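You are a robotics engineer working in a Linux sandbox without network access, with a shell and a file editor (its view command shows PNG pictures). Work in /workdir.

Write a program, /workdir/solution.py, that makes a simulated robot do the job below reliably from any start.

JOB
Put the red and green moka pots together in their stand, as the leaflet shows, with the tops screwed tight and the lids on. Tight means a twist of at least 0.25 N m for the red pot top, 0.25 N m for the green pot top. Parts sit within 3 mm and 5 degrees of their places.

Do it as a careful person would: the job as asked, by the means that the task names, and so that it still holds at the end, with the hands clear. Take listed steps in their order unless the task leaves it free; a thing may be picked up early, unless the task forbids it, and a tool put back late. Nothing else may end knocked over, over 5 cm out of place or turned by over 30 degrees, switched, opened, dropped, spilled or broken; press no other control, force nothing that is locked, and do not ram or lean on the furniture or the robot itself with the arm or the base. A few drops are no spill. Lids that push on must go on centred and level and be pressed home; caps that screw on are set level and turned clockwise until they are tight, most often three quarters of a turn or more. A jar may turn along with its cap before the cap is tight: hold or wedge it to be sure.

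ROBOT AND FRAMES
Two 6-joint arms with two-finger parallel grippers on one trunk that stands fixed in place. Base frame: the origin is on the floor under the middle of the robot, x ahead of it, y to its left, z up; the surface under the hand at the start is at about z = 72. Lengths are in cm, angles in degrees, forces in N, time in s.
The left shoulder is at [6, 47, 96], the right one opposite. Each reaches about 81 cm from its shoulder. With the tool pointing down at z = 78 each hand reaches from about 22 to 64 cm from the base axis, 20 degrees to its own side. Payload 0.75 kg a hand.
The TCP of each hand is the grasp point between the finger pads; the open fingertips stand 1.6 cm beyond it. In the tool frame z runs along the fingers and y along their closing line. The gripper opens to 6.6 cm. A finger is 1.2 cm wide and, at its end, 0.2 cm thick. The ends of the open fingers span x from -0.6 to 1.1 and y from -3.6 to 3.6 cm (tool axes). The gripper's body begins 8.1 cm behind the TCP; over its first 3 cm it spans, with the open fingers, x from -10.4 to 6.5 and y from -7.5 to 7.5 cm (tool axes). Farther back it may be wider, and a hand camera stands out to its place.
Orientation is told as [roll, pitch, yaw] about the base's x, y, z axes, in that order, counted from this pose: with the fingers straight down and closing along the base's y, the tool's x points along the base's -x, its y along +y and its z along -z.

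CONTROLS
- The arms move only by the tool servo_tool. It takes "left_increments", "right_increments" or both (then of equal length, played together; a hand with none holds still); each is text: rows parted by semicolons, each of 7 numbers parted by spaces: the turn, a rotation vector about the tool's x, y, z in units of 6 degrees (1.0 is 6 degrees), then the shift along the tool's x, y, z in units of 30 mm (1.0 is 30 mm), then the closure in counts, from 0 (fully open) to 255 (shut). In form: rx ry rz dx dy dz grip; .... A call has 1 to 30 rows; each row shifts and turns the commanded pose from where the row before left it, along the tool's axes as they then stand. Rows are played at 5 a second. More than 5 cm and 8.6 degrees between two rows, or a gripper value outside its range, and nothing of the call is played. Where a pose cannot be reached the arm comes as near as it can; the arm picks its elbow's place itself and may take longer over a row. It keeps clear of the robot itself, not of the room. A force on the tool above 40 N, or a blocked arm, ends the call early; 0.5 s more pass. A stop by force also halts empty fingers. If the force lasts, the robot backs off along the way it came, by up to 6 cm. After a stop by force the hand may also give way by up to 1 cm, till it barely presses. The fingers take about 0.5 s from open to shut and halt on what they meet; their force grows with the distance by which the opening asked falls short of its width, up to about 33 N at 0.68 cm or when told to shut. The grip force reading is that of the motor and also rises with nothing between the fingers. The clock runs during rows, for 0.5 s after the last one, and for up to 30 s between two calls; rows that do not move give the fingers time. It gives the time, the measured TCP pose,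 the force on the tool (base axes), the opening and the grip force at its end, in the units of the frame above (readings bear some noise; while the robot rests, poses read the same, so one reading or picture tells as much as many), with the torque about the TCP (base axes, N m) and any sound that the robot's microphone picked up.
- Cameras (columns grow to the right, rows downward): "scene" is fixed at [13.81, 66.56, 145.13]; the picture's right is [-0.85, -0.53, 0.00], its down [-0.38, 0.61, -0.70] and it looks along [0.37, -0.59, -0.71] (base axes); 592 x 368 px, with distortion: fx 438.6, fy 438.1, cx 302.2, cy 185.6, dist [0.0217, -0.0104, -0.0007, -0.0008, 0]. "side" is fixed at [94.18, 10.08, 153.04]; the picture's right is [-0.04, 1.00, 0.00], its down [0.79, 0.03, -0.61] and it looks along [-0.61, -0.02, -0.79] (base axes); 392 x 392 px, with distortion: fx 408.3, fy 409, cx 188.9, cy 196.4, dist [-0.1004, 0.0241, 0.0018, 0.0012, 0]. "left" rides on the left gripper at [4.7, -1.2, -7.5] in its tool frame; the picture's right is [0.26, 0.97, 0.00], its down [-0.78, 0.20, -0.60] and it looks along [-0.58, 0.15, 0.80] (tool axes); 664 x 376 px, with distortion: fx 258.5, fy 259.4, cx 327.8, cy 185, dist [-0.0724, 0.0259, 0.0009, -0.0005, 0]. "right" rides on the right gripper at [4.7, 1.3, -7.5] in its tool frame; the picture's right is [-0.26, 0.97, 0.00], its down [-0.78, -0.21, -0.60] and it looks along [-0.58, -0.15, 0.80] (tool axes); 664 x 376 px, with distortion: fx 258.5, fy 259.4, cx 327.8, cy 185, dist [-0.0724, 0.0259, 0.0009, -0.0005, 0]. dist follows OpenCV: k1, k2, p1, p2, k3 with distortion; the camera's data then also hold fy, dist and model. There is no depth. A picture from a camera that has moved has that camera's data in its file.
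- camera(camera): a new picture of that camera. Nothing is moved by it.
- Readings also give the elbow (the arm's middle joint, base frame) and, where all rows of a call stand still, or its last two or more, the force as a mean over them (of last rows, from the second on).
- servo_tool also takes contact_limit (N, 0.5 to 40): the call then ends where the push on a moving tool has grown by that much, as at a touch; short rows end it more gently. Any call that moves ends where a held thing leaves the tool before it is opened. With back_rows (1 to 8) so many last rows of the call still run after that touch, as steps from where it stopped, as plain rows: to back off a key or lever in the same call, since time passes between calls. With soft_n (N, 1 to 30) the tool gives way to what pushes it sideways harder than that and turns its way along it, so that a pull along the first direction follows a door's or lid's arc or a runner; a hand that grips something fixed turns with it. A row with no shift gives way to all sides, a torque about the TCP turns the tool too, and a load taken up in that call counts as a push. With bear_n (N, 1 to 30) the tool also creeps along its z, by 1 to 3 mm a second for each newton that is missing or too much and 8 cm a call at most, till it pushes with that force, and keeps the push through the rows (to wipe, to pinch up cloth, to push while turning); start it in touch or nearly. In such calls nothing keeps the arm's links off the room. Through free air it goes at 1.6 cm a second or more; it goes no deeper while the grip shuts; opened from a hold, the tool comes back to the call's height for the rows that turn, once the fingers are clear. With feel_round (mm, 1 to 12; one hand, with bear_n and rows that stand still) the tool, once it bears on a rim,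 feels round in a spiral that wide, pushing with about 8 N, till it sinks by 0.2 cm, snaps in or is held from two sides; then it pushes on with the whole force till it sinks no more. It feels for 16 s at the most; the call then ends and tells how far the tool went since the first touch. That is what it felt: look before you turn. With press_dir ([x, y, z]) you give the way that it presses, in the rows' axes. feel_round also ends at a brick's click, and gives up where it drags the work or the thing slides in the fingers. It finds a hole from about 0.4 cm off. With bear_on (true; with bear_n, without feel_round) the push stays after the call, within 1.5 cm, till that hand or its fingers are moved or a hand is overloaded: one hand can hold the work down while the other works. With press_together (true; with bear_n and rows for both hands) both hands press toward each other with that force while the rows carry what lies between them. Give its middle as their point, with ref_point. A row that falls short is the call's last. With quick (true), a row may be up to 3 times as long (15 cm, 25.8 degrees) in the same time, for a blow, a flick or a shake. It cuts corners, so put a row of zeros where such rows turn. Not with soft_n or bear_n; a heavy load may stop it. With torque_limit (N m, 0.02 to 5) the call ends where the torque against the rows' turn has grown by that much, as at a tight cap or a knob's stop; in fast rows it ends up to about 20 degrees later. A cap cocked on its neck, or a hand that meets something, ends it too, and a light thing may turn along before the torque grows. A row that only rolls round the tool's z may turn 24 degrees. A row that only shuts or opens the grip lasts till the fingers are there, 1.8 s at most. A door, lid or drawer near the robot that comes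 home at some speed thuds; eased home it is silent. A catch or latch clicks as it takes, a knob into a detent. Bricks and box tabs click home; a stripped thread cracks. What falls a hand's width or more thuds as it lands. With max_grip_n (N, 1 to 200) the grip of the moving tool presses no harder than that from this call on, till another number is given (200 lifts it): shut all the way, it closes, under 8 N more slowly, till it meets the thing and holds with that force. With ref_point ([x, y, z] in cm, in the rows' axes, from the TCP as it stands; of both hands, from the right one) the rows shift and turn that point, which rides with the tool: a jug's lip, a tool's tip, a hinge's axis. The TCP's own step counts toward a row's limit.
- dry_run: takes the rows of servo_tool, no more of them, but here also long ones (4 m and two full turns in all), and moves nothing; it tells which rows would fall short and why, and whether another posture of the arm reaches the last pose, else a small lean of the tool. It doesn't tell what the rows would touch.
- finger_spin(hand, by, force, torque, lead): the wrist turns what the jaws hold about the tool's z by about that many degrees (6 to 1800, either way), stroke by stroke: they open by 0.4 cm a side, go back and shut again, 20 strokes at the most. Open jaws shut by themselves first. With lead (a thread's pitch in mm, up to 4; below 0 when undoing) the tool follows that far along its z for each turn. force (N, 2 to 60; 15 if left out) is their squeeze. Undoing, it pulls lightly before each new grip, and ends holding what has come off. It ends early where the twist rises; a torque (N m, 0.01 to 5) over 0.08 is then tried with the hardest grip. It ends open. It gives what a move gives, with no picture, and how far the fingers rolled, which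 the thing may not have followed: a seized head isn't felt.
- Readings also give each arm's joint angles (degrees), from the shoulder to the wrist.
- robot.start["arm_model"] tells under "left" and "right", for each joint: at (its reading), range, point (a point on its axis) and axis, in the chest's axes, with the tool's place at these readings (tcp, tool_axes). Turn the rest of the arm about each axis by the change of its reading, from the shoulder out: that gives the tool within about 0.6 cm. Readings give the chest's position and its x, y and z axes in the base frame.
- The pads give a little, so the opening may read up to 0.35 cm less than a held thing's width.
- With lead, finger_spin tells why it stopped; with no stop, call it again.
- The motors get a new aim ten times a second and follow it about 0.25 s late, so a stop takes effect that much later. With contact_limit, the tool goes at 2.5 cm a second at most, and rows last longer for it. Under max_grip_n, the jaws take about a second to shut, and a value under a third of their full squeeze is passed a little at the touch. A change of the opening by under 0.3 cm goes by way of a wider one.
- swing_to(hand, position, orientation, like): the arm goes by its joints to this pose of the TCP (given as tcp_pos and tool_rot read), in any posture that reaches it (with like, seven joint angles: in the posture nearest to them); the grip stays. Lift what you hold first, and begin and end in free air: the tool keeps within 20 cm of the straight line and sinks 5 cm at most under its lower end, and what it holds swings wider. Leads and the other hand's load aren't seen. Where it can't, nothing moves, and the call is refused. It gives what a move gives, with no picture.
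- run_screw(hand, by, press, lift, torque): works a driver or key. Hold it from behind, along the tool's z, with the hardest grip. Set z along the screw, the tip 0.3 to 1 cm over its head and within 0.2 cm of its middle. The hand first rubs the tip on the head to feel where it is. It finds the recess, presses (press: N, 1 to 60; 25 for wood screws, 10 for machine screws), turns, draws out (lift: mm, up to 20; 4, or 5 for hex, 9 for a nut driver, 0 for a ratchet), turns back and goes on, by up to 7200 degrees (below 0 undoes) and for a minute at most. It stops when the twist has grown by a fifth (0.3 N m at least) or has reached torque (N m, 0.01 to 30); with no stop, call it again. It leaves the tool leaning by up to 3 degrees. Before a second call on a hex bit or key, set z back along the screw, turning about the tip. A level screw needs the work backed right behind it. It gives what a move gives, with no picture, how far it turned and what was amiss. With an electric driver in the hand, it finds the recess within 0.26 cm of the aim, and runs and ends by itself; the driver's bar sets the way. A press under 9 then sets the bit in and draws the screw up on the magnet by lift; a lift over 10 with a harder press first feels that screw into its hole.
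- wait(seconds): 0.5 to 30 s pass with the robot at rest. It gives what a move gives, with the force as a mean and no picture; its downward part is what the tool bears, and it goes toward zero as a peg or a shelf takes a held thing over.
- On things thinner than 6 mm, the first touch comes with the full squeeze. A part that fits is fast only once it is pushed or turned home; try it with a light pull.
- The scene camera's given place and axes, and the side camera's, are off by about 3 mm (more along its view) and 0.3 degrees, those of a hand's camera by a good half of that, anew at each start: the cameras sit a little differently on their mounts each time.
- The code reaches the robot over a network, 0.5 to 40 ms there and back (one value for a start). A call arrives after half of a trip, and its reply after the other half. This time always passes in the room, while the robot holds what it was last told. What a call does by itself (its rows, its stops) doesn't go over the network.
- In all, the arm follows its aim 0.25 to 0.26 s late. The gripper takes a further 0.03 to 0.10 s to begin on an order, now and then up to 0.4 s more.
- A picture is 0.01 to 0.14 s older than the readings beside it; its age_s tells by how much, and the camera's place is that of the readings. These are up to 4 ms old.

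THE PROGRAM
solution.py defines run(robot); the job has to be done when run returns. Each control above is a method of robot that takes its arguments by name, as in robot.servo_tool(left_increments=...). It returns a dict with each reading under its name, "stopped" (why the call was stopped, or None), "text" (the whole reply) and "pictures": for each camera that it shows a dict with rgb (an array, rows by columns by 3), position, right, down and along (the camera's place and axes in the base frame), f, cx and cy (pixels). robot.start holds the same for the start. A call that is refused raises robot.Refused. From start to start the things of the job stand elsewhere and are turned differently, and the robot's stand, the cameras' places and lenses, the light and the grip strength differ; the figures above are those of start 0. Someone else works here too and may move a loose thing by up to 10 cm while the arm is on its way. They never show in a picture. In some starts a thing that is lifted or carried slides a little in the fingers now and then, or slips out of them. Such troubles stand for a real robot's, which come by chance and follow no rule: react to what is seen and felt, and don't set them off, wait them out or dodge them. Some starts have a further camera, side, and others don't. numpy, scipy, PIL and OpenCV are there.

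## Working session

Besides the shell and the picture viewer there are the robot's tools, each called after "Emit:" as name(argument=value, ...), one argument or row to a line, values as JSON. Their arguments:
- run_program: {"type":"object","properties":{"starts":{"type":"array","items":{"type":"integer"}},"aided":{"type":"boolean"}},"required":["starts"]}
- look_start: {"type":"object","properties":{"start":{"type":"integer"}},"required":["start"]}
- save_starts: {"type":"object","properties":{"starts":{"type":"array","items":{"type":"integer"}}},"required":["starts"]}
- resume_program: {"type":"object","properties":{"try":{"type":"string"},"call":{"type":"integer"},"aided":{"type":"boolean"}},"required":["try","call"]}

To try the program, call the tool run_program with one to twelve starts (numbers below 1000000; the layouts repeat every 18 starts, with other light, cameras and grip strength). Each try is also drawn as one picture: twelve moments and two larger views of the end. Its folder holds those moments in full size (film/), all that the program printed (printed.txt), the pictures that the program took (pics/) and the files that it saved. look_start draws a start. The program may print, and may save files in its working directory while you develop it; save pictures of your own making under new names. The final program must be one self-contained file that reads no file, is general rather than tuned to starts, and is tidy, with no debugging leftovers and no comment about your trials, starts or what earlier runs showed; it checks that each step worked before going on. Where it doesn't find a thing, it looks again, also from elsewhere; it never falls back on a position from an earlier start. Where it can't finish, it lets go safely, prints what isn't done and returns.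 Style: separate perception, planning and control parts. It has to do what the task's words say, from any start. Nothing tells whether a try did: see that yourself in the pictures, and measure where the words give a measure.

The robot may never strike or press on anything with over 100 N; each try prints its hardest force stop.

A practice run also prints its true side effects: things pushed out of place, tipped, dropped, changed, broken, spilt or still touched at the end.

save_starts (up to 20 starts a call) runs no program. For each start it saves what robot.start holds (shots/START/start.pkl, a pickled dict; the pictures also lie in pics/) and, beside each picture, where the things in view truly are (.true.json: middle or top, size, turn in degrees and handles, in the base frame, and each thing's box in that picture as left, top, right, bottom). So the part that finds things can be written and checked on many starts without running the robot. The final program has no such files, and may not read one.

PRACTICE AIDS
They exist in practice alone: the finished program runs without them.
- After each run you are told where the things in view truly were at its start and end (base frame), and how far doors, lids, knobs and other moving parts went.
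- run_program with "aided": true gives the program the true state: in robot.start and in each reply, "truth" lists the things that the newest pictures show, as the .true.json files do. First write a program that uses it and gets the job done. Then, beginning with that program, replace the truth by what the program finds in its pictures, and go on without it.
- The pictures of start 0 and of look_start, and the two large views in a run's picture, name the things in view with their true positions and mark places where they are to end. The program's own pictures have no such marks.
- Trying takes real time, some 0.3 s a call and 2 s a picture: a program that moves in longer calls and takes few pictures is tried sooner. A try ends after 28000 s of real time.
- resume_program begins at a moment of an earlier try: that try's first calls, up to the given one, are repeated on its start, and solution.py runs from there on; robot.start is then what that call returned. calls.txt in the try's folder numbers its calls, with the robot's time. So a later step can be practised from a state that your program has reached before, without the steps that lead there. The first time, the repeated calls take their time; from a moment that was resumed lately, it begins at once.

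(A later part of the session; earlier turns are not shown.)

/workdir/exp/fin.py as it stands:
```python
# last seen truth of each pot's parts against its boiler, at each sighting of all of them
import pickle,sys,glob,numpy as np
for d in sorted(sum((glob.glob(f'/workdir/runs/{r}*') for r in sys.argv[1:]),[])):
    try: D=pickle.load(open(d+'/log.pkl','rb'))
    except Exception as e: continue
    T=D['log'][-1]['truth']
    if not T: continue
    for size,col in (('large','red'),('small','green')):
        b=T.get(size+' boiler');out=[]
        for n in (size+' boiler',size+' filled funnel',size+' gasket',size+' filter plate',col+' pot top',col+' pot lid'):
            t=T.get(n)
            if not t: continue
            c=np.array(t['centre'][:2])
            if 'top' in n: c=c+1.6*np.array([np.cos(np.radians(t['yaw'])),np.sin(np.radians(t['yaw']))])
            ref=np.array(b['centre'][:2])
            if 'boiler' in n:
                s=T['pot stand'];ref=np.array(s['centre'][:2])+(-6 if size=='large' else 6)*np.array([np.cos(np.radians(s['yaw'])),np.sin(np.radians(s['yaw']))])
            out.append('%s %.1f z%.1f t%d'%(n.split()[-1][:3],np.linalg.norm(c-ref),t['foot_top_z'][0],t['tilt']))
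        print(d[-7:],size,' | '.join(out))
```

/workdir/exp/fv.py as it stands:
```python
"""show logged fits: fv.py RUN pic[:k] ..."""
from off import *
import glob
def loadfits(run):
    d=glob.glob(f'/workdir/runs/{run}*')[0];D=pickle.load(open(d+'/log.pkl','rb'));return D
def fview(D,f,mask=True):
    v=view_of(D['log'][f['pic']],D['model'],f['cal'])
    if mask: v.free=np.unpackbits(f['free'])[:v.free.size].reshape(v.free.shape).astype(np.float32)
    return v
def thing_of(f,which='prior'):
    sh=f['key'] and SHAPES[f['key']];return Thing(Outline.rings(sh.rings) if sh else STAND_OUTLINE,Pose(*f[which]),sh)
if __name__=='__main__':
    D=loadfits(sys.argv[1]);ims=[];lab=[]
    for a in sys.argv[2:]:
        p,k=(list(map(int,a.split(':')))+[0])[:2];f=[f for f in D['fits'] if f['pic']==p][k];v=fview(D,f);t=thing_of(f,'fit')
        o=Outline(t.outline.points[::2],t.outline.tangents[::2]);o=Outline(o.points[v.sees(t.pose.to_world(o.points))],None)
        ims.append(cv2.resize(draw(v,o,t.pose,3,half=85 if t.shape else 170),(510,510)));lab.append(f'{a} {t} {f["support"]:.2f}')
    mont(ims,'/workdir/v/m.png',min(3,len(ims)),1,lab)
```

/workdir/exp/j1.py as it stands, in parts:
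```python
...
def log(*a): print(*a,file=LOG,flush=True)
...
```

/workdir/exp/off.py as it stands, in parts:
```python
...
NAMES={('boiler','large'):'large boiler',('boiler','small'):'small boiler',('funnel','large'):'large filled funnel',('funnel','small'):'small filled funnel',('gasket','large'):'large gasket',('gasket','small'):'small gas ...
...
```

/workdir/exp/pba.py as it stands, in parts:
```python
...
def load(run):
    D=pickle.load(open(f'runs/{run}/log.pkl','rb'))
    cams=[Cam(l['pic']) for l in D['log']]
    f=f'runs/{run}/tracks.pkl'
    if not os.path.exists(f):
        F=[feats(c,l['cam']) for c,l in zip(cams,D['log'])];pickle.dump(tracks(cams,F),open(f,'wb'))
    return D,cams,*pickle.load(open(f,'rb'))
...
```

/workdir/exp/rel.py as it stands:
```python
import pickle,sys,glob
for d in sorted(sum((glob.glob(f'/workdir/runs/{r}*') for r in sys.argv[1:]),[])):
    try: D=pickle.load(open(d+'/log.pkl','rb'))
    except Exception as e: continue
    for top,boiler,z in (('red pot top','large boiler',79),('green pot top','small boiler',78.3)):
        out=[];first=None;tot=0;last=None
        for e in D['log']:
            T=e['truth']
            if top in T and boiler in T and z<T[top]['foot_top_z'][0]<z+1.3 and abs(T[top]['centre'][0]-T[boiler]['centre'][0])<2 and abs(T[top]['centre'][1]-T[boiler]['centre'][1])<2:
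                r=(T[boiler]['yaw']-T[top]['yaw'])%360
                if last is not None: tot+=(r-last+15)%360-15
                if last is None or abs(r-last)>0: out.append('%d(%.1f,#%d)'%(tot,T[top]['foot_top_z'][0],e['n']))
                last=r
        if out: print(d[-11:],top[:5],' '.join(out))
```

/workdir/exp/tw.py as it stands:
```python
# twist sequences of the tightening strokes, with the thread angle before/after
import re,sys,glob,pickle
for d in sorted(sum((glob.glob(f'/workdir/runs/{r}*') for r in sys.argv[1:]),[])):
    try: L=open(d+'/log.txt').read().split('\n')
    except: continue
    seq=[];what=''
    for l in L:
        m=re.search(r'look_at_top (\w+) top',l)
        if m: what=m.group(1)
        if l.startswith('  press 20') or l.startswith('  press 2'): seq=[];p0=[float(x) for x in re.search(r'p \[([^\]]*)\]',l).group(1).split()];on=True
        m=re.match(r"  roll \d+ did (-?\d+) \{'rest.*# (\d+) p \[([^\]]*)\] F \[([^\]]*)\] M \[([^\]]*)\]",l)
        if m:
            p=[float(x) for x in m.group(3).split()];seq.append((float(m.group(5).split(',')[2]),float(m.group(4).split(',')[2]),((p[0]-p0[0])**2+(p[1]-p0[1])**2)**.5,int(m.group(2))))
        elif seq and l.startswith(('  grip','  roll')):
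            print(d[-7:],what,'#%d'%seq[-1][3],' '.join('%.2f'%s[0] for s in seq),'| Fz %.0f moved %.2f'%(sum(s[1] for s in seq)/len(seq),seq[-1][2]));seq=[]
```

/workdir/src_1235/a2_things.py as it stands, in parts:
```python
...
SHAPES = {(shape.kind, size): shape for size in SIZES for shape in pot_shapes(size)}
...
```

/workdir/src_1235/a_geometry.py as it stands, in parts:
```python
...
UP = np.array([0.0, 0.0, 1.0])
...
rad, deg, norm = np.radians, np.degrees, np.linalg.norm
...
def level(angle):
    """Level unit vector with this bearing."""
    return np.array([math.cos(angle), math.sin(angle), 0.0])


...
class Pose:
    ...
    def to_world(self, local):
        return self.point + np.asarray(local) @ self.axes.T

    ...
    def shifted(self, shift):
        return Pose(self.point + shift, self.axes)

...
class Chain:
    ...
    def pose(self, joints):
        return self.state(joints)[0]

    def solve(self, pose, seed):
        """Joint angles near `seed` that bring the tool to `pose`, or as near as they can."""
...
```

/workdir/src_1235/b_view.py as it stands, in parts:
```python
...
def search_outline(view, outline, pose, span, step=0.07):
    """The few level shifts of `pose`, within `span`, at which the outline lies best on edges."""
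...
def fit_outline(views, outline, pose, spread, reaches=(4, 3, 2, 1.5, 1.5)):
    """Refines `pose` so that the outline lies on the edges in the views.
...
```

```bash
cd /workdir; python3 exp/rel.py 031; python3 exp/fin.py 031; python3 exp/tw.py 031 | cut -c1-220
```

```text
31_start100 red p 0(80.0,#543) 328(79.8,#583) 550(79.6,#621) 572(79.6,#675) 571(79.6,#713) 572(79.6,#1032)
31_start100 green 0(79.2,#886) 324(79.0,#927) 539(78.8,#969) 573(78.8,#1032)
31_start101 red p 0(80.0,#524) 327(79.8,#575) 541(79.6,#617) 568(79.6,#672)
31_start101 green 0(79.2,#812) 326(79.0,#856) 537(78.8,#892) 574(78.8,#945) 577(78.8,#995) 578(78.7,#1110)
31_start102 red p 0(80.0,#625) 328(79.8,#668) 541(79.6,#711) 572(79.6,#769) 571(79.6,#810) 572(79.6,#947) 571(79.6,#1000) 572(79.6,#1075)
31_start102 green 0(79.2,#871) 290(79.0,#912) 552(78.8,#947) 574(78.8,#1000) 575(78.8,#1126)
31_start103 red p 0(80.0,#519) 327(79.8,#564) 544(79.6,#607) 570(79.6,#666) 569(79.6,#1105)
31_start103 green 0(79.2,#855) 324(79.0,#894) 552(78.8,#930) 576(78.8,#987) 577(78.8,#1020)
31_start104 red p 0(80.0,#574) 324(79.8,#621) 544(79.6,#662) 571(79.6,#715)
31_start104 green 0(79.2,#881) 328(79.0,#919) 547(78.8,#951) 573(78.8,#999) 572(78.8,#1113)
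31_start105 red p 0(80.0,#523) 328(79.8,#565) 542(79.6,#607) 570(79.6,#666) 571(79.6,#706) 570(79.6,#961)
31_start105 green 0(79.2,#811) 326(79.0,#862) 542(78.8,#905) 571(78.8,#961) 572(78.8,#996) 571(78.8,#1089)
31_start106 red p 0(80.0,#539) 328(79.8,#582) 548(79.6,#625) 570(79.6,#681)
31_start106 green 0(79.2,#779) 328(79.0,#818) 544(78.8,#854) 575(78.8,#912) 579(78.7,#964) 578(78.7,#1048)
31_start107 red p 0(80.0,#517) 329(79.8,#564) 542(79.6,#608) 569(79.6,#666) 570(79.6,#704) 569(79.6,#886)
31_start107 green 0(79.2,#758) 289(79.0,#796) 551(78.8,#831) 575(78.8,#886) 574(78.8,#920)
31_start108 red p 0(80.0,#530) 328(79.8,#573) 554(79.6,#614) 572(79.6,#668)
31_start108 green 0(79.2,#770) 287(79.0,#822) 551(78.8,#856) 576(78.7,#911) 580(78.7,#958) 579(78.7,#992) 580(78.7,#1099)
031_start92 red p 0(80.0,#647) 266(79.8,#697) 550(79.6,#734) 569(79.6,#788)
031_start92 green 0(79.2,#874) 285(79.0,#916) 554(78.8,#955) 576(78.8,#1011) 578(78.7,#1058)
tart100 large boi 0.2 z74.7 t0 | fun 0.0 z75.7 t0 | gas 0.0 z80.6 t0 | pla 0.0 z81.2 t0 | top 0.0 z79.6 t0 | lid 0.1 z86.4 t0
tart100 small boi 0.0 z74.7 t0 | fun 0.0 z75.7 t0 | gas 0.0 z79.8 t0 | pla 0.1 z80.4 t0 | top 0.1 z78.8 t0 | lid 0.1 z84.6 t0
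tart101 large boi 0.1 z74.7 t0 | fun 0.1 z75.7 t0 | gas 0.1 z80.6 t0 | pla 0.1 z81.2 t0 | top 0.1 z79.6 t0 | lid 0.1 z86.4 t0
tart101 small boi 0.1 z74.7 t0 | fun 0.0 z75.7 t0 | gas 0.0 z79.8 t0 | pla 0.0 z80.4 t0 | top 0.0 z78.7 t0 | lid 0.0 z84.6 t0
tart102 large boi 0.1 z74.7 t0 | fun 0.1 z75.7 t0 | gas 0.1 z80.6 t0 | pla 0.2 z81.2 t0 | top 0.0 z79.6 t0 | lid 0.0 z86.4 t0
tart102 small boi 0.1 z74.7 t0 | fun 0.1 z75.7 t0 | gas 0.1 z79.8 t0 | pla 0.1 z80.4 t0 | top 0.0 z78.8 t0 | lid 0.0 z84.6 t0
tart103 large boi 0.1 z74.7 t0 | fun 0.1 z75.7 t0 | gas 0.1 z80.6 t0 | pla 0.1 z81.2 t0 | top 0.0 z79.6 t0 | lid 0.1 z86.4 t0
tart103 small boi 0.1 z74.7 t0 | fun 0.1 z75.7 t0 | gas 0.1 z79.8 t0 | pla 0.0 z80.4 t0 | top 0.0 z78.8 t0 | lid 0.0 z84.6 t0
tart104 large boi 0.1 z74.7 t0 | fun 0.0 z75.7 t0 | gas 0.1 z80.6 t0 | pla 0.1 z81.2 t0 | top 0.1 z79.6 t0 | lid 0.0 z86.4 t0
tart104 small boi 0.1 z74.7 t0 | fun 0.1 z75.7 t0 | gas 0.1 z79.8 t0 | pla 0.1 z80.4 t0 | top 0.0 z78.8 t0 | lid 0.0 z84.6 t0
tart105 large boi 0.1 z74.7 t0 | fun 0.1 z75.7 t0 | gas 0.1 z80.6 t0 | pla 0.1 z81.2 t0 | top 0.0 z79.6 t0 | lid 0.1 z86.4 t0
tart105 small boi 0.1 z74.7 t0 | fun 0.0 z75.7 t0 | gas 0.1 z79.8 t0 | pla 0.0 z80.4 t0 | top 0.0 z78.8 t0 | lid 0.0 z84.6 t0
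tart106 large boi 0.1 z74.7 t0 | fun 0.0 z75.7 t0 | gas 0.0 z80.6 t0 | pla 0.1 z81.2 t0 | top 0.0 z79.6 t0 | lid 0.1 z86.4 t0
tart106 small boi 0.1 z74.7 t0 | fun 0.1 z75.7 t0 | gas 0.1 z79.8 t0 | pla 0.1 z80.4 t0 | top 0.0 z78.7 t0 | lid 0.0 z84.5 t0
tart107 large boi 0.1 z74.7 t0 | fun 0.1 z75.7 t0 | gas 0.1 z80.6 t0 | pla 0.1 z81.2 t0 | top 0.1 z79.6 t0 | lid 0.1 z86.4 t0
tart107 small boi 0.1 z74.7 t0 | fun 0.0 z75.7 t0 | gas 0.0 z79.8 t0 | pla 0.0 z80.4 t0 | top 0.0 z78.8 t0 | lid 0.0 z84.6 t0
tart108 large boi 0.1 z74.7 t0 | fun 0.0 z75.7 t0 | gas 0.0 z80.6 t0 | pla 0.1 z81.2 t0 | top 0.0 z79.6 t0 | lid 0.1 z86.4 t0
tart108 small boi 0.1 z74.7 t0 | fun 0.0 z75.7 t0 | gas 0.0 z79.8 t0 | pla 0.1 z80.4 t0 | top 0.1 z78.7 t0 | lid 0.1 z84.5 t0
start92 large boi 0.1 z74.7 t0 | fun 0.0 z75.7 t0 | gas 0.0 z80.6 t0 | pla 0.1 z81.2 t0 | top 0.0 z79.6 t0 | lid 0.0 z86.4 t0
start92 small boi 0.2 z74.7 t0 | fun 0.1 z75.7 t0 | gas 0.0 z79.8 t0 | pla 0.0 z80.4 t0 | top 0.1 z78.7 t0 | lid 0.1 z84.6 t0
tart100 large #654 0.26 0.33 0.51 0.54 0.53 0.45 0.44 | Fz 26 moved 0.43
tart100 small #1013 0.10 0.14 0.19 0.30 0.27 0.26 0.38 0.26 0.51 0.52 | Fz 26 moved 0.45
tart101 large #651 0.27 0.32 0.34 0.36 0.49 0.60 0.53 | Fz 24 moved 0.30
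tart101 small #928 0.14 0.15 0.27 0.29 0.20 0.34 0.42 0.33 0.28 0.29 0.24 0.30 0.20 | Fz 23 moved 0.66
tart101 small #973 0.24 0.41 0.37 0.47 0.57 0.48 0.36 | Fz 28 moved 0.44
tart102 large #748 0.26 0.29 0.38 0.40 0.48 0.62 0.73 | Fz 27 moved 0.26
tart102 small #981 0.31 0.36 0.41 0.34 0.24 0.36 0.28 0.41 0.47 0.40 | Fz 25 moved 0.48
tart103 large #645 -0.02 0.23 0.28 0.35 0.46 0.39 0.44 | Fz 27 moved 0.51
tart103 small #969 0.27 0.29 0.34 0.28 0.34 0.35 0.40 0.42 0.35 0.49 0.42 0.32 0.57 | Fz 26 moved 0.41
tart104 large #694 0.24 0.42 0.45 0.47 0.51 0.55 0.62 | Fz 24 moved 0.22
tart104 small #980 0.16 0.24 0.31 0.36 0.40 0.33 0.56 | Fz 25 moved 0.33
tart105 large #645 0.18 0.15 0.27 0.37 0.37 0.46 0.61 | Fz 27 moved 0.52
tart105 small #942 0.18 0.26 0.21 0.29 0.35 0.30 0.36 0.40 0.42 0.42 0.42 0.54 | Fz 22 moved 0.47
tart106 large #660 0.32 0.34 0.40 0.46 0.51 0.55 0.49 | Fz 21 moved 0.31
tart106 small #895 0.11 0.24 0.15 0.31 0.36 0.30 0.32 0.34 0.45 0.42 0.32 0.52 0.40 | Fz 26 moved 0.28
tart106 small #943 0.51 0.67 0.56 0.45 0.53 0.42 0.39 | Fz 25 moved 0.29
tart107 large #645 0.30 0.36 0.32 0.41 0.41 0.44 0.50 | Fz 22 moved 0.37
tart107 small #867 0.23 0.34 0.30 0.36 0.32 0.33 0.34 0.33 0.42 0.47 0.42 | Fz 26 moved 0.54
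tart108 large #647 0.22 0.30 0.42 0.46 0.54 0.53 0.46 | Fz 25 moved 0.38
tart108 small #894 0.22 0.30 0.41 0.28 0.25 0.47 0.39 0.39 0.35 0.44 0.41 0.37 0.44 | Fz 27 moved 0.73
tart108 small #938 0.53 0.42 0.33 0.48 0.44 0.37 0.40 | Fz 26 moved 0.30
start92 large #767 0.19 0.24 0.26 0.28 0.37 0.45 0.52 | Fz 28 moved 0.43
start92 small #994 0.26 0.24 0.27 0.41 0.43 0.31 0.27 0.28 0.35 0.32 0.34 0.41 0.46 | Fz 25 moved 0.59
start92 small #1038 0.31 0.25 0.34 0.40 0.44 0.48 0.53 | Fz 23 moved 0.46
```

```bash
cd /workdir; for s in 92 100 102 103; do echo "=== $s"; grep -B9 -A4 SETBACK runs/031_start$s/log.txt | cut -c1-230; done
```

```text
=== 92
  settle True 2 [ 0.05  0.01 -0.94] [ 0.13 -0.54  0.29]
  sink left 0.07 3 [ 0.03 -0.02] p [ 43.2  -11.51  76.41] F [1.8, 0.8, 3.0] M [-0.05, 0.13, -0.01] w 2.9 0.0
  grip (0.0, 20) p [ 43.18 -11.56  76.31] F [4.2, 3.4, 6.5] M [-0.23, 0.25, 0.0] w 1.38 15.8 
  grip (2.98,) p [ 39.71 -10.07  76.17] F [-1.5, -1.1, 8.1] M [-0.03, 0.25, -0.02] w 2.94 0.1 
  rise 5 [-0.01 -0.13  0.93] 
  [23 #66] check_stand/measure_stand stand [40.4  -0.01 73.  ] d [0.17 0.13 0.01] tilt [0.1 0.1] sup 0.82 seen 0.47  | true [39.6 -0.4 73.2] off [ 0.8   0.39 -0.2 ] t0 y86.0
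== step at call 66 t 95 real 63
pick large boiler left lean 15 yaw -51->-57 cost 2.1 spot None
  [24 #69] step/pick large boiler [33.76 12.71 72.99] d [ 0.47 -0.59 -0.02] tilt [ 0.3 -0.3] sup 0.18 seen 1.00 NONE | true [30.8 15.4 73.2] off [ 2.96 -2.69 -0.21] t0 y-90.0
!! SETBACK 1 the large boiler isn't where it was | lost large boiler
== step at call 78 t 119 real 75
pick large boiler left lean 15 yaw -51->-57 cost 2.1 spot None
  [30 #80] step/pick large boiler [31.56 15.6  73.02] d [ 0.04 -0.07  0.03] tilt [0.  0.5] sup 0.76 seen 1.00  | true [30.8 15.4 73.2] off [ 0.76  0.2  -0.18] t0 y-90.0
  settle True 3 [ 0.07  0.03 -3.99] [ 0.41 -0.01 -0.24]
--
== step at call 100 t 138 real 84
  [32 #102] measure_hold/measure_hold large boiler [40.11 -5.63 77.49] d [-0.01 -0.02  0.02] tilt [-0.2 -0.7] sup 0.76 seen 0.89  | true [39.3 -6.1 77.5] off [ 0.81  0.47 -0.01] t1 y-97.0
    grasp [ 1.04 -0.01  4.91] [-15.3   0. ]
  [32 #102] measure_base/measure_stand stand [40.4  -0.02 73.04] d [-0.01 -0.01  0.05] tilt [0.  0.1] sup 0.83 seen 0.22  | true [39.6 -0.4 73.2] off [ 0.8   0.38 -0.16] t0 y86.0
  settle True 7 [ 0.03  0.03 -1.75] [0.11 0.01 0.08]
  sink left 0.71 14 [-0.01  0.07] p [39.86 -5.79 79.61] F [-6.3, 9.2, 8.8] M [0.2, 0.23, -0.01] w 5.89 17.7
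  grip (6.6,) p [39.75 -5.54 79.23] F [1.8, -3.0, -0.2] M [-0.06, 0.05, -0.02] w 6.61 0.0 
  rise 8 [-0.03  0.    3.08] 
  [33 #136] put_in_place/let_go large boiler [40.58 -6.29 74.23] d [ 0.55 -0.21 -0.26] tilt [-3.6 -1.4] sup 0.44 seen 1.00 NONE | true [39.3 -6.5 74.7] off [ 1.28  0.21 -0.47] t0 y-97.0
!! SETBACK 2 the large boiler didn't stay where it was put | lost large boiler
== step at call 191 t 260 real 154
pick large boiler right lean 0 yaw 50->50 cost 0.0 spot None
  [61 #193] step/pick large boiler [39.98 -6.14 74.58] d [-0.06  0.02  0.06] tilt [ 0. -0.] sup 0.71 seen 1.00  | true [39.3 -6.5 74.7] off [ 0.68  0.36 -0.12] t0 y-97.0
== step at call 193 t 266 real 157
--
    grasp [-0.01  0.04  1.77] [-0.2  0.1]
  rise 3 [ 0.08 -0.1   0.92] 
== step at call 426 t 470 real 286
  [82 #428] measure_hold/measure_hold small gasket [39.    1.04 81.84] d [-0.01  0.   -0.03] tilt [-0.2 -0.7] sup 0.68 seen 0.82  | true [38.2  0.7 82. ] off [ 0.8   0.34 -0.16] t1 y73.0
    grasp [0.   0.04 1.8 ] [-0.5 -0.1]
  [82 #428] line_up/measure_base small funnel [40.96  6.15 75.53] d [-0.02  0.02  0.04] tilt [ 0. -0.] sup 0.72 seen 1.00  | true [40.2  5.8 75.7] off [ 0.76  0.35 -0.17] t0 y-74.0
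  settle True 3 [ 0.02 -0.02 -1.69] [ 0.14 -0.06  0.06]
  sink left 1.04 13 [-0.05  0.07] p [40.97  6.07 81.83] F [2.5, -2.1, 7.9] M [0.22, 0.21, -0.01] w 4.42 15.6
  rise 3 [-0.17  0.08  0.52] 
!! SETBACK 1 the small gasket didn't go in | lost None
== step at call 448 t 488 real 301
  [83 #450] measure_hold/measure_hold small gasket [39.2   1.08 81.93] d [-0.03  0.03 -0.03] tilt [ 0.2 -1.2] sup 0.66 seen 0.82  | true [38.4  0.7 82.1] off [ 0.8   0.38 -0.17] t1 y73.0
    grasp [0.04 0.04 1.83] [-1.2 -0.2]
  [83 #450] line_up/measure_base small funnel [40.89  6.19 75.5 ] d [-0.07  0.04  0.01] tilt [0. 0.] sup 0.70 seen 1.00  | true [40.1  5.8 75.7] off [ 0.79  0.39 -0.2 ] t0 y-75.0
=== 100
pick large top left lean 0 yaw -2->-40 cost 0.1 spot None
  [56 #459] step/pick large top [39.99 33.39 73.23] d [0.   0.03 0.02] tilt [0.  0.1] sup 0.86 seen 0.99  | true [40.  33.  73.2] off [-0.01  0.39  0.03] t0 y-180.0
  settle False 10 [ 0.07 -0.06 -3.07] [-0.11 -0.13  0.2 ]
  sink left 0.03 13 [0.03 0.01] p [40.02 33.39 79.87] F [2.1, -0.3, 3.8] M [0.08, 0.23, -0.01] w 6.56 0.1
  grip (0.0, 30) p [39.99 33.39 79.83] F [-2.6, 1.0, 5.4] M [0.06, -0.23, -0.04] w 6.09 22.2 
  [57 #485] measure_hold/measure_hold large top [40.   33.41 73.21] d [ 0.01  0.02 -0.02] tilt [0. 0.] sup 0.74 seen 0.69  | true [40.  33.  73.2] off [0.   0.41 0.01] t0 y180.0
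    grasp [-0.    0.01  6.62] [-0.1  0.1]
  rise 3 [-0.26  0.11  0.69] 
== step at call 488 t 452 real 321
!! SETBACK 1 the large top slipped in the fingers | lost large top
== step at call 499 t 470 real 331
pick large top left lean 0 yaw -2->-40 cost 0.1 spot None
  [63 #501] step/pick large top [38.01 34.11 73.22] d [-0.01  0.06 -0.01] tilt [-0.1 -0.2] sup 0.83 seen 1.00  | true [38.  33.7 73.2] off [0.   0.39 0.02] t0 y-177.0
  settle True 2 [-0.01 -0.   -3.14] [ 0.08 -0.04  0.33]
--
  grip (0.0, 30) p [30.51 -1.7  78.74] F [-1.7, 2.7, 4.1] M [0.08, 0.01, 0.02] w 5.18 22.0 
  [77 #787] measure_hold/measure_hold small top [30.48 -1.67 73.31] d [ 0.02  0.01 -0.  ] tilt [0.5 0. ] sup 0.49 seen 0.64  | true [30.2 -1.9 73.2] off [0.32 0.22 0.11] t1 y-126.0
    grasp [-0.01 -0.04  5.42] [0.4 0.5]
  rise 6 [-0.05  0.05  0.95] 
== step at call 793 t 776 real 556
  [78 #795] measure_hold/measure_hold small top [47.   10.09 86.34] d [-0.21  0.11 -0.04] tilt [ 1.3 -1.4] sup 0.38 seen 0.66 NONE | true [47.1  9.4 85.8] off [-0.07  0.69  0.54] t0 y-61.0
    grasp [-0.01 -0.04  5.42] [0.4 0.5]
  [79 #797] measure_hold/measure_hold small top [37.64 -1.03 83.81] d [-0.09  0.02 -0.09] tilt [-0.3  0.4] sup 0.34 seen 0.65 NONE | true [37.5 -1.4 83.2] off [0.16 0.37 0.61] t1 y-61.0
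    grasp [-0.01 -0.04  5.42] [0.4 0.5]
!! SETBACK 1 the small top isn't in the hand as it was | lost small top
  [80 #799] measure_hold/measure_hold small top [32.65 -3.09 77.35] d [-0.19  0.14 -0.12] tilt [-0.8  0.6] sup 0.44 seen 0.67  | true [32.5 -3.6 76.5] off [0.11 0.55 0.85] t1 y-74.0
    grasp [ 0.2  -0.15  5.55] [2.1 0.3]
  settle False 10 [ 0.07  0.06 -0.72] [-0.28 -0.23  0.09]
  sink left 1.31 2 [0.07 0.06] p [32.65 -3.93 79.47] F [-0.7, 1.4, 9.5] M [0.34, 0.09, 0.0] w 5.26 21.7
=== 102
    grasp [-0.02  0.01  1.67] [-6.4 -0.3]
  rise 4 [-0.04  0.08  0.88] 
== step at call 384 t 376 real 248
  [48 #386] measure_hold/measure_hold large gasket [39.08  7.39 82.95] d [ 0.01  0.06 -0.02] tilt [-0.8  0.1] sup 0.65 seen 0.84  | true [39.3  7.2 83. ] off [-0.22  0.19 -0.05] t1 y60.0
    grasp [0.02 0.05 1.68] [-6.1 -0.2]
  [48 #386] line_up/measure_base large funnel [40.31 13.28 75.58] d [0.09 0.03 0.01] tilt [ 0. -0.] sup 0.68 seen 1.00  | true [40.5 13.  75.7] off [-0.19  0.28 -0.12] t0 y156.0
  settle False 10 [-0.03  0.1  -1.67] [ 0.17  0.12 -0.08]
  sink left 1.01 13 [-0.01 -0.07] p [40.18 13.43 82.55] F [3.3, -3.9, 9.3] M [0.14, 0.32, -0.09] w 5.24 16.7
  rise 3 [-0.06  0.11  0.51] 
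!! SETBACK 1 the large gasket didn't go in | lost None
== step at call 413 t 401 real 266
  [49 #415] measure_hold/measure_hold large gasket [39.18  8.03 82.7 ] d [-0.03  0.02  0.08] tilt [-0.1 -1.9] sup 0.68 seen 0.84  | true [39.5  7.8 82.7] off [-0.32  0.23  0.  ] t1 y61.0
    grasp [0.04 0.05 1.6 ] [-7.4 -1. ]
  [49 #415] line_up/measure_base large funnel [40.29 13.2  75.56] d [-0.02 -0.08 -0.01] tilt [-0. -0.] sup 0.68 seen 1.00  | true [40.5 13.  75.7] off [-0.21  0.2  -0.14] t0 y156.0
=== 103
    grasp [ 1.56 -0.01  5.39] [-15.2   0.5]
  rise 6 [-0.11  0.17  0.61] 
== step at call 733 t 726 real 536
  [67 #735] measure_hold/measure_hold small top [36.48  2.09 83.28] d [-0.01  0.03  0.03] tilt [-0.7  0.3] sup 0.64 seen 0.64  | true [36.6  1.6 82.8] off [-0.17  0.48  0.48] t1 y136.0
    grasp [ 1.59 -0.    5.35] [-14.2   0.2]
  [67 #735] line_up/measure_base small plate [39.89  6.43 80.62] d [ 0.77 -0.3   0.01] tilt [-0.  0.] sup 0.39 seen 1.00 NONE | true [40.1  6.2 80.4] off [-0.21  0.23  0.22] t0 y-75.0
  [68 #737] measure_hold/measure_hold small top [43.67 11.68 83.35] d [ 0.3  -0.28 -0.  ] tilt [0.2 0.1] sup 0.53 seen 0.67  | true [43.5 11.5 83.2] off [0.18 0.13 0.15] t2 y139.0
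    grasp [1.19 0.06 5.46] [-14.8   0.5]
  [68 #737] line_up/measure_base small plate [39.72  6.4  80.62] d [ 0.59 -0.32  0.01] tilt [-0.  0.] sup 0.36 seen 1.00 NONE | true [40.1  6.2 80.4] off [-0.38  0.2   0.22] t0 y-75.0
!! SETBACK 1 the small plate isn't where it was | lost stand
== step at call 746 t 748 real 557
  [74 #748] measure_hold/measure_hold small top [37.58  2.36 83.27] d [ 0.   -0.02 -0.01] tilt [ 0.2 -0.4] sup 0.49 seen 0.67  | true [37.4  2.2 83.1] off [0.21 0.13 0.17] t2 y140.0
    grasp [1.18 0.04 5.47] [-14.9   0.4]
  [74 #748] line_up/measure_base small plate [40.11  6.65 80.56] d [ 0.07 -0.09 -0.05] tilt [ 0. -0.] sup 0.86 seen 1.00  | true [40.1  6.2 80.4] off [0.01 0.45 0.16] t0 y-75.0
  settle True 2 [-0.    0.03 -1.82] [-0.22 -0.27 -0.05]
  sink left 1.78 5 [-0.16  0.11] p [40.    6.73 86.23] F [-0.8, -0.3, 8.5] M [0.26, 0.21, 0.01] w 5.2 29.1
  rise 7 [-0.01 -0.04  1.77] 
!! SETBACK 2 the small top didn't go in | lost None
== step at call 763 t 766 real 579
  [75 #765] measure_hold/measure_hold small top [40.56 -5.26 77.89] d [ 0.05 -0.07  0.21] tilt [ 0.6 -1.2] sup 0.50 seen 0.67  | true [40.3 -5.3 77.6] off [0.25 0.07 0.29] t4 y133.0
    grasp [1.05 0.05 5.3 ] [-15.6   0.3]
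  settle True 5 [-0.01  0.04 -0.01] [-0.29 -0.22 -0.19]
```

```bash
cd /workdir/exp; python3 fv.py 031_start103 66 67 68 74 67:1 74:1; cp ../v/m.png ../v/m1.png; python3 fv.py 031_start100 76 77 78 79 80 81; grep -A22 "pick small top" ../runs/031_start103/log.txt | cut -c1-200 | head -14; grep -A22 "pick small top" ../runs/031_start100/log.txt | cut -c1-200 | head -8
```

```text
pick small top left lean 15 yaw -37->-51 cost 1.8 spot None
  [65 #708] step/pick small top [39.54 -4.81 73.52] d [-0.03  0.05  0.05] tilt [0.1 0.3] sup 0.76 seen 1.00  | true [39.6 -5.2 73.2] off [-0.09  0.37  0.32] t0 y149.0
  settle True 5 [-0.03  0.08 -1.81] [ 0.27  0.37 -0.04]
  sink left -0.04 11 [-0.02 -0.11] p [39.67 -4.76 79.2 ] F [-3.3, 5.7, 2.9] M [0.24, 0.11, -0.04] w 6.58 0.0
  grip (0.0, 30) p [39.58 -4.82 79.17] F [-1.3, 4.2, 4.5] M [0.28, 0.01, 0.02] w 5.26 32.4 
  [66 #727] measure_hold/measure_hold small top [39.5  -4.79 73.56] d [-0.04  0.02  0.05] tilt [0.4 0.4] sup 0.69 seen 0.65  | true [39.6 -5.2 73.2] off [-0.13  0.39  0.36] t1 y149.0
    grasp [ 1.56 -0.01  5.39] [-15.2   0.5]
  rise 6 [-0.11  0.17  0.61] 
== step at call 733 t 726 real 536
  [67 #735] measure_hold/measure_hold small top [36.48  2.09 83.28] d [-0.01  0.03  0.03] tilt [-0.7  0.3] sup 0.64 seen 0.64  | true [36.6  1.6 82.8] off [-0.17  0.48  0.48] t1 y136.0
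    grasp [ 1.59 -0.    5.35] [-14.2   0.2]
  [67 #735] line_up/measure_base small plate [39.89  6.43 80.62] d [ 0.77 -0.3   0.01] tilt [-0.  0.] sup 0.39 seen 1.00 NONE | true [40.1  6.2 80.4] off [-0.21  0.23  0.22] t0 y-75.0
  [68 #737] measure_hold/measure_hold small top [43.67 11.68 83.35] d [ 0.3  -0.28 -0.  ] tilt [0.2 0.1] sup 0.53 seen 0.67  | true [43.5 11.5 83.2] off [0.18 0.13 0.15] t2 y139.0
    grasp [1.19 0.06 5.46] [-14.8   0.5]
pick small top right lean 0 yaw 8->62 cost 4.3 spot [30.38 -1.56 73.22]
  [72 #716] step/pick small top [40.33 -8.55 73.29] d [ 0.03 -0.    0.03] tilt [-0.4  0.5] sup 0.85 seen 0.95  | true [40.  -9.  73.2] off [0.33 0.45 0.09] t0 y180.0
  settle True 1 [ 0.03 -0.02 -3.26] [ 0.29 -0.02  0.39]
  sink left 0.06 11 [-0.05  0.  ] p [40.39 -8.49 78.95] F [-0.4, -0.7, 2.7] M [0.01, 0.03, 0.01] w 6.6 0.1
  grip (0.0, 30) p [40.4  -8.53 78.91] F [1.8, 1.6, 5.8] M [0.11, 0.2, -0.05] w 5.23 22.1 
  [73 #731] measure_hold/measure_hold small top [40.34 -8.55 73.25] d [ 0.01 -0.   -0.03] tilt [-0.1  0.4] sup 0.77 seen 0.71  | true [40.  -9.  73.2] off [0.34 0.45 0.05] t0 y180.0
    grasp [0.06 0.01 5.66] [0.  0.2]
  rise 6 [-0.11 -0.09  0.89] 
```

View /workdir/v/m1.png

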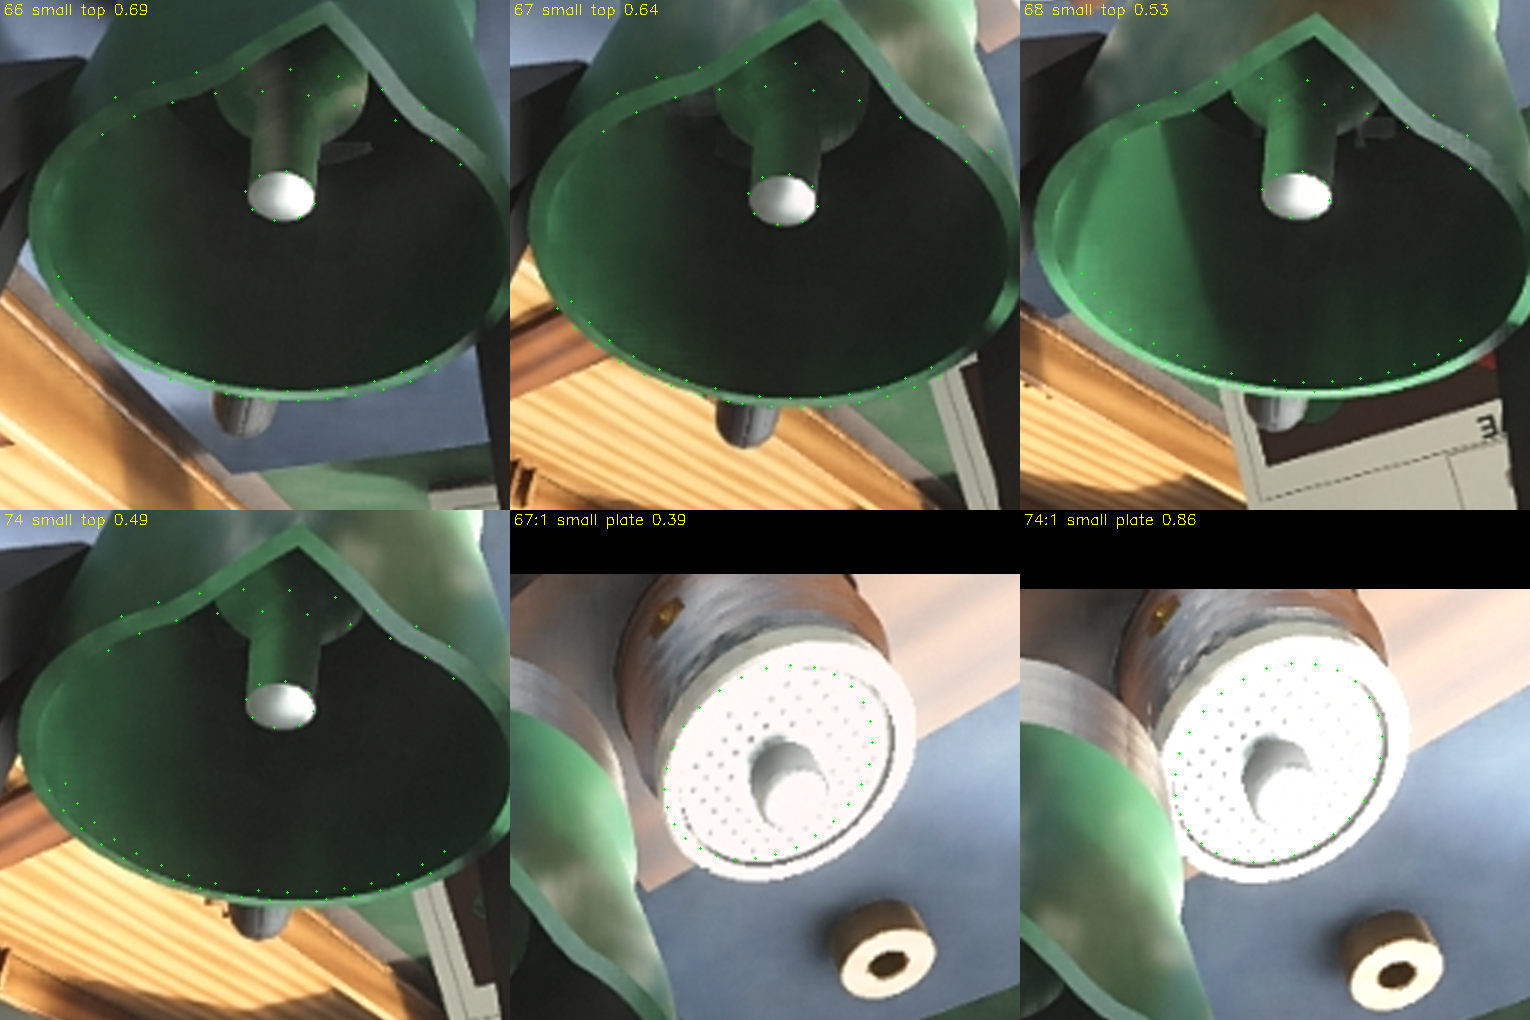

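View /workdir/v/m.png

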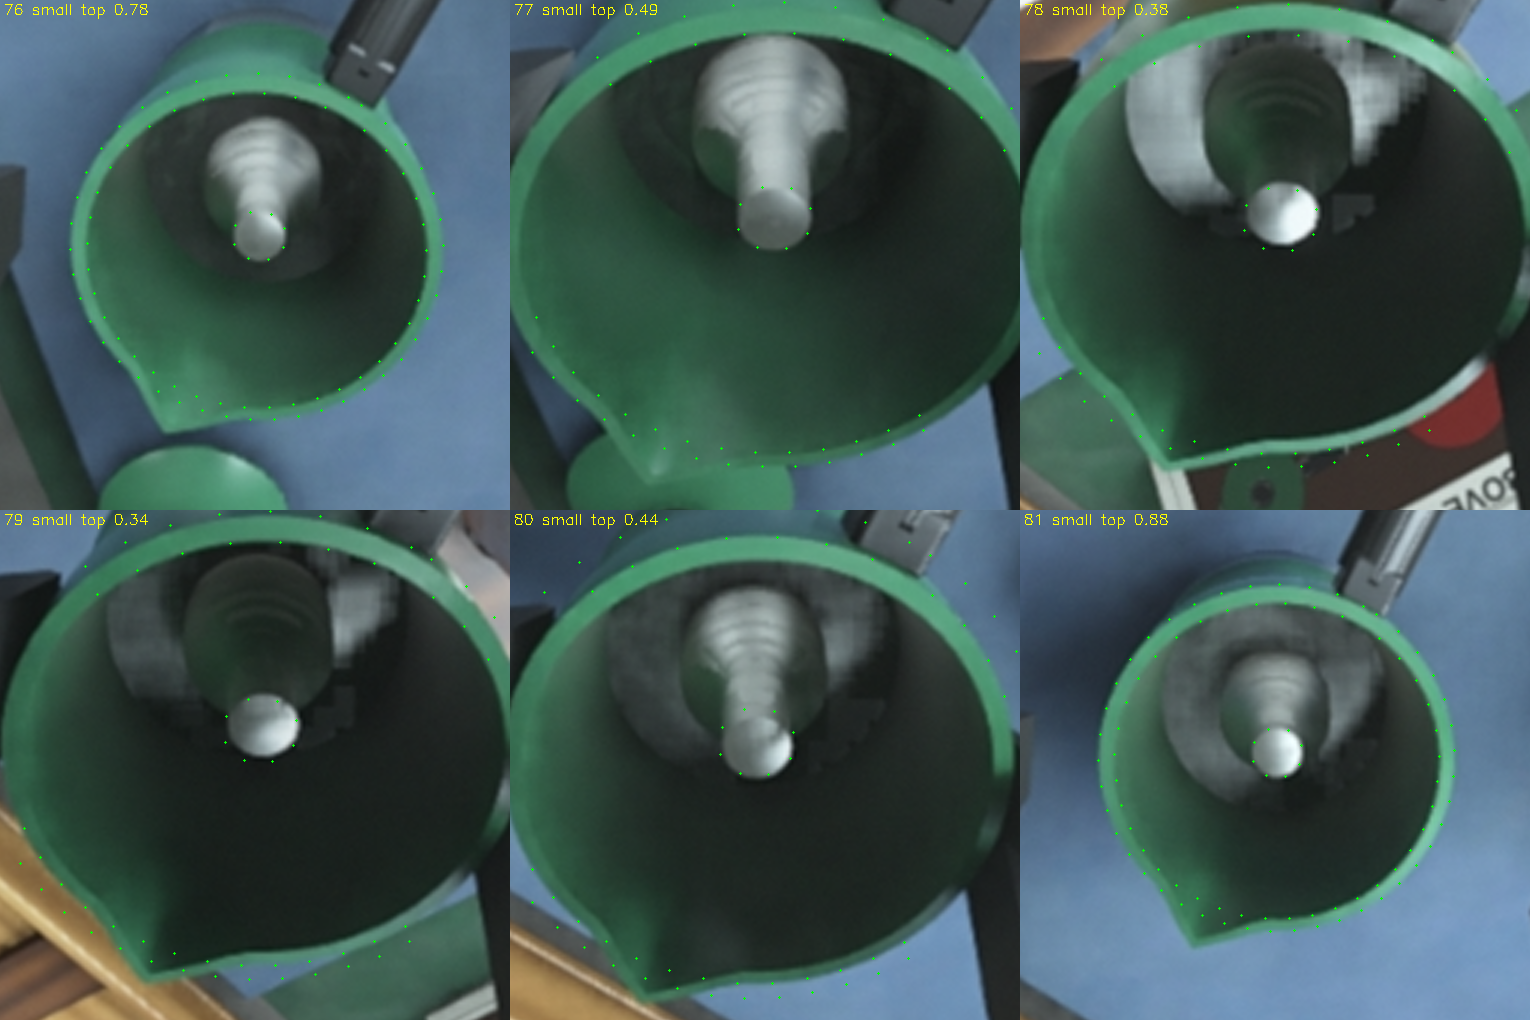

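```bash
cd /workdir/exp; cat > hf.py <<'EOF'
"""collect logged fits with truth mapped into the calibrated frame"""
from fv import *
def tpose(T,key):
    t=T[NAMES[key]];sh=SHAPES[key];c=np.array(t['centre'],float)
    if key[0]=='top': c=c+1.6*level(rad(t['yaw']))
    return c,t   # centre of bounding box
def collect(runs,sel):
    out=[]
    for r in runs:
      for d in sorted(glob.glob(f'/workdir/runs/{r}*')):
        try: D=pickle.load(open(d+'/log.pkl','rb'))
        except Exception: continue
        F=[f for f in D['fits'] if f['key'] and NAMES[f['key']] in D['log'][f['pic']]['truth']]
        for f in F:
            f['tc'],f['t']=tpose(D['log'][f['pic']]['truth'],f['key']);f['side']=D['log'][f['pic']]['cam']
            f['fc']=Pose(*f['fit']).to_world([0,0,SHAPES[f['key']].height/2])
        G=[f for f in F if f['support']>.6]
        X=lambda f:np.r_[1,(f['tc']-[42,10,78])/20,0.3*(f['side']=='left')-.15]
        A=np.array([X(f) for f in G]);B=np.array([f['fc']-f['tc'] for f in G]);w=np.ones(len(G))
        for _ in range(8):
            M=np.linalg.solve((A.T*w)@A+np.diag([0,.1,.1,.3,.1]),(A.T*w)@B);w=1/(1+(norm(A@M-B,axis=1)/.12)**2)
        for f in F:
            if sel(f):
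                f['ref']=f['tc']+X(f)@M;f['run']=d.split('start')[1];f['view']=fview(D,f);out.append(f)
    return out
def err(f,pose): return pose.to_world([0,0,SHAPES[f['key']].height/2])-f['ref']
if __name__=='__main__':
    F=collect(sys.argv[1:],lambda f:True)
    groups=collections.defaultdict(list)
    for f in F: groups[f['who'],f['key'][0]].append(f)
    for k,g in sorted(groups.items()):
        E=np.array([err(f,Pose(*f['fit'])) for f in g]);s=np.array([f['support'] for f in g]);e=norm(E[:,:2],axis=1)
        print(k,len(g),'sup med %.2f min %.2f'%(np.median(s),s.min()),'xy med %.2f 90%% %.2f'%(np.median(e),np.quantile(e,.9)),'z %.2f+-%.2f'%(np.median(E[:,2]),E[:,2].std()),[(f['run'],f['pic'],round(x,2),round(f['support'],2)) for f,x in zip(g,norm(E,axis=1)) if x>.3])
EOF
python3 hf.py 031 | sed 's/np.float64//g'
```

```text
('let_go', 'boiler') 20 sup med 0.74 min 0.44 xy med 0.05 90% 0.10 z 0.05+-0.09 [('92', 33, (0.45), (0.44))]
('let_go', 'funnel') 20 sup med 0.78 min 0.68 xy med 0.04 90% 0.08 z -0.02+-0.04 []
('let_go', 'gasket') 21 sup med 0.78 min 0.67 xy med 0.06 90% 0.08 z -0.01+-0.04 []
('let_go', 'lid') 23 sup med 0.88 min 0.82 xy med 0.05 90% 0.07 z -0.01+-0.02 []
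('let_go', 'plate') 20 sup med 0.84 min 0.67 xy med 0.06 90% 0.13 z 0.05+-0.12 [('102', 58, (0.35), (0.97)), ('104', 53, (0.33), (0.98)), ('108', 53, (0.33), (0.78))]
('let_go', 'top') 26 sup med 0.84 min 0.77 xy med 0.05 90% 0.10 z 0.05+-0.04 []
('look_at_top', 'top') 103 sup med 0.84 min 0.68 xy med 0.05 90% 0.10 z -0.01+-0.04 []
('measure_base', 'boiler') 20 sup med 0.83 min 0.53 xy med 0.05 90% 0.07 z -0.01+-0.03 []
('measure_base', 'funnel') 22 sup med 0.75 min 0.48 xy med 0.05 90% 0.10 z -0.04+-0.04 []
('measure_base', 'gasket') 20 sup med 0.70 min 0.58 xy med 0.04 90% 0.06 z -0.01+-0.03 []
('measure_base', 'plate') 23 sup med 0.65 min 0.36 xy med 0.09 90% 0.15 z -0.02+-0.05 [('103', 68, (0.34), (0.36))]
('measure_base', 'top') 22 sup med 0.86 min 0.80 xy med 0.04 90% 0.06 z -0.01+-0.03 []
('measure_hold', 'boiler') 40 sup med 0.71 min 0.54 xy med 0.05 90% 0.09 z 0.02+-0.04 []
('measure_hold', 'funnel') 40 sup med 0.78 min 0.47 xy med 0.06 90% 0.13 z 0.02+-0.04 [('92', 68, (0.47), (0.47))]
('measure_hold', 'gasket') 44 sup med 0.74 min 0.59 xy med 0.04 90% 0.08 z -0.00+-0.04 []
('measure_hold', 'lid') 46 sup med 0.83 min 0.68 xy med 0.05 90% 0.08 z -0.01+-0.06 []
('measure_hold', 'plate') 40 sup med 0.91 min 0.70 xy med 0.07 90% 0.10 z -0.01+-0.04 []
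('measure_hold', 'top') 59 sup med 0.69 min 0.34 xy med 0.06 90% 0.14 z 0.03+-0.14 [('100', 78, (0.58), (0.38)), ('100', 79, (0.47), (0.34)), ('100', 80, (0.77), (0.44)), ('103', 68, (0.54), (0.52)), ('103', 74, (0.56), (0.49)), ('103', 75, (0.62), (0.5))]
('pick', 'boiler') 22 sup med 0.71 min 0.18 xy med 0.03 90% 0.09 z -0.00+-0.03 [('92', 24, (3.77), (0.18))]
('pick', 'funnel') 20 sup med 0.90 min 0.79 xy med 0.04 90% 0.05 z -0.04+-0.02 []
('pick', 'gasket') 21 sup med 0.89 min 0.78 xy med 0.04 90% 0.06 z -0.02+-0.02 []
('pick', 'lid') 41 sup med 0.89 min 0.78 xy med 0.05 90% 0.07 z -0.02+-0.04 []
('pick', 'plate') 21 sup med 0.90 min 0.73 xy med 0.05 90% 0.08 z -0.02+-0.04 []
('pick', 'top') 28 sup med 0.82 min 0.08 xy med 0.05 90% 0.09 z 0.04+-0.03 [('104', 67, (8.89), (0.08))]
```

```bash
cd /workdir/exp; cat > hf2.py <<'EOF'
from hf import *
import time
F=collect(['031'],lambda f:f['who']=='measure_hold' and (f['key'][0]=='top' or f['support']<.65) or f['who']=='let_go' and f['support']<.65)
def m2(view,thing,span,rise,tilt,reaches,hs,pen=.1):
    def fits(start):
        spread = [1, 1, rise, tilt, tilt, 1e-3]
        return [fit_outline([view], thing.outline, pose, spread, reaches=r) for r in reaches
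                for pose in [start, *search_outline(view, thing.outline, start, span)]]
    merit=lambda fit:fit.support - pen * norm(fit.pose.point - thing.pose.point)
    return max([x for h in hs for x in fits(thing.pose.shifted(UP*h))],key=merit)
R1=(3,2.5,2,1.5,1.5);R2=(7,5,4,3,2,1.5,1.5)
for name,kw in dict(old=dict(reaches=[R1],hs=[0]),wide=dict(reaches=[R1,R2],hs=[0]),hs=dict(reaches=[R1],hs=[0,-.8,-.4,.4]),both=dict(reaches=[R1,R2],hs=[0,-.8,-.4,.4])).items():
    t=time.time();out=[]
    for f in F:
        k=dict(span=.8,rise=.1,tilt=.005);k.update({a:b for a,b in f['kw'].items() if a!='askew'})
        r=m2(f['view'],thing_of(f),**k,**kw);out.append((norm(err(f,r.pose)),r.support))
    E,S=np.array(out).T
    print(name,'%.2fs'%((time.time()-t)/len(F)),'err med %.2f'%np.median(E),'sup med %.2f min %.2f'%(np.median(S),S.min()),[(f['run'],f['pic'],f['key'][0],float(round(e,2)),float(round(s,2))) for f,e,s in zip(F,E,S) if e>.25 or s<.55])
EOF
python3 hf2.py
```

```text
old 0.02s err med 0.08 sup med 0.64 min 0.34 [('100', 77, 'top', 0.08, 0.49), ('100', 78, 'top', 0.58, 0.38), ('100', 79, 'top', 0.47, 0.34), ('100', 80, 'top', 0.77, 0.44), ('100', 83, 'top', 0.08, 0.48), ('100', 84, 'top', 0.04, 0.4), ('100', 85, 'top', 0.13, 0.42), ('101', 70, 'top', 0.07, 0.54), ('103', 68, 'top', 0.54, 0.52), ('103', 74, 'top', 0.56, 0.48), ('103', 75, 'top', 0.64, 0.49), ('104', 78, 'top', 0.04, 0.52), ('107', 69, 'top', 0.16, 0.49), ('108', 29, 'boiler', 0.06, 0.54), ('92', 33, 'boiler', 0.4, 0.44), ('92', 68, 'funnel', 0.48, 0.43)]
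wide 0.05s err med 0.08 sup med 0.65 min 0.39 [('100', 77, 'top', 0.08, 0.49), ('100', 78, 'top', 0.52, 0.39), ('100', 79, 'top', 0.44, 0.4), ('100', 80, 'top', 0.77, 0.44), ('100', 83, 'top', 0.08, 0.48), ('100', 84, 'top', 0.07, 0.44), ('104', 78, 'top', 0.04, 0.53), ('92', 33, 'boiler', 0.4, 0.44), ('92', 68, 'funnel', 0.33, 0.47)]
hs 0.09s err med 0.08 sup med 0.65 min 0.48 [('100', 77, 'top', 0.08, 0.49), ('100', 80, 'top', 0.19, 0.52), ('100', 83, 'top', 0.08, 0.48), ('101', 70, 'top', 0.07, 0.54), ('103', 68, 'top', 0.28, 0.63), ('103', 74, 'top', 0.56, 0.48), ('104', 78, 'top', 0.04, 0.52), ('108', 29, 'boiler', 0.06, 0.54), ('92', 33, 'boiler', 0.28, 0.53), ('92', 68, 'funnel', 0.44, 0.54)]
both 0.21s err med 0.08 sup med 0.66 min 0.50 [('100', 77, 'top', 0.09, 0.5), ('100', 80, 'top', 0.07, 0.54), ('100', 83, 'top', 0.09, 0.5), ('104', 78, 'top', 0.04, 0.53), ('92', 68, 'funnel', 0.44, 0.54)]
```

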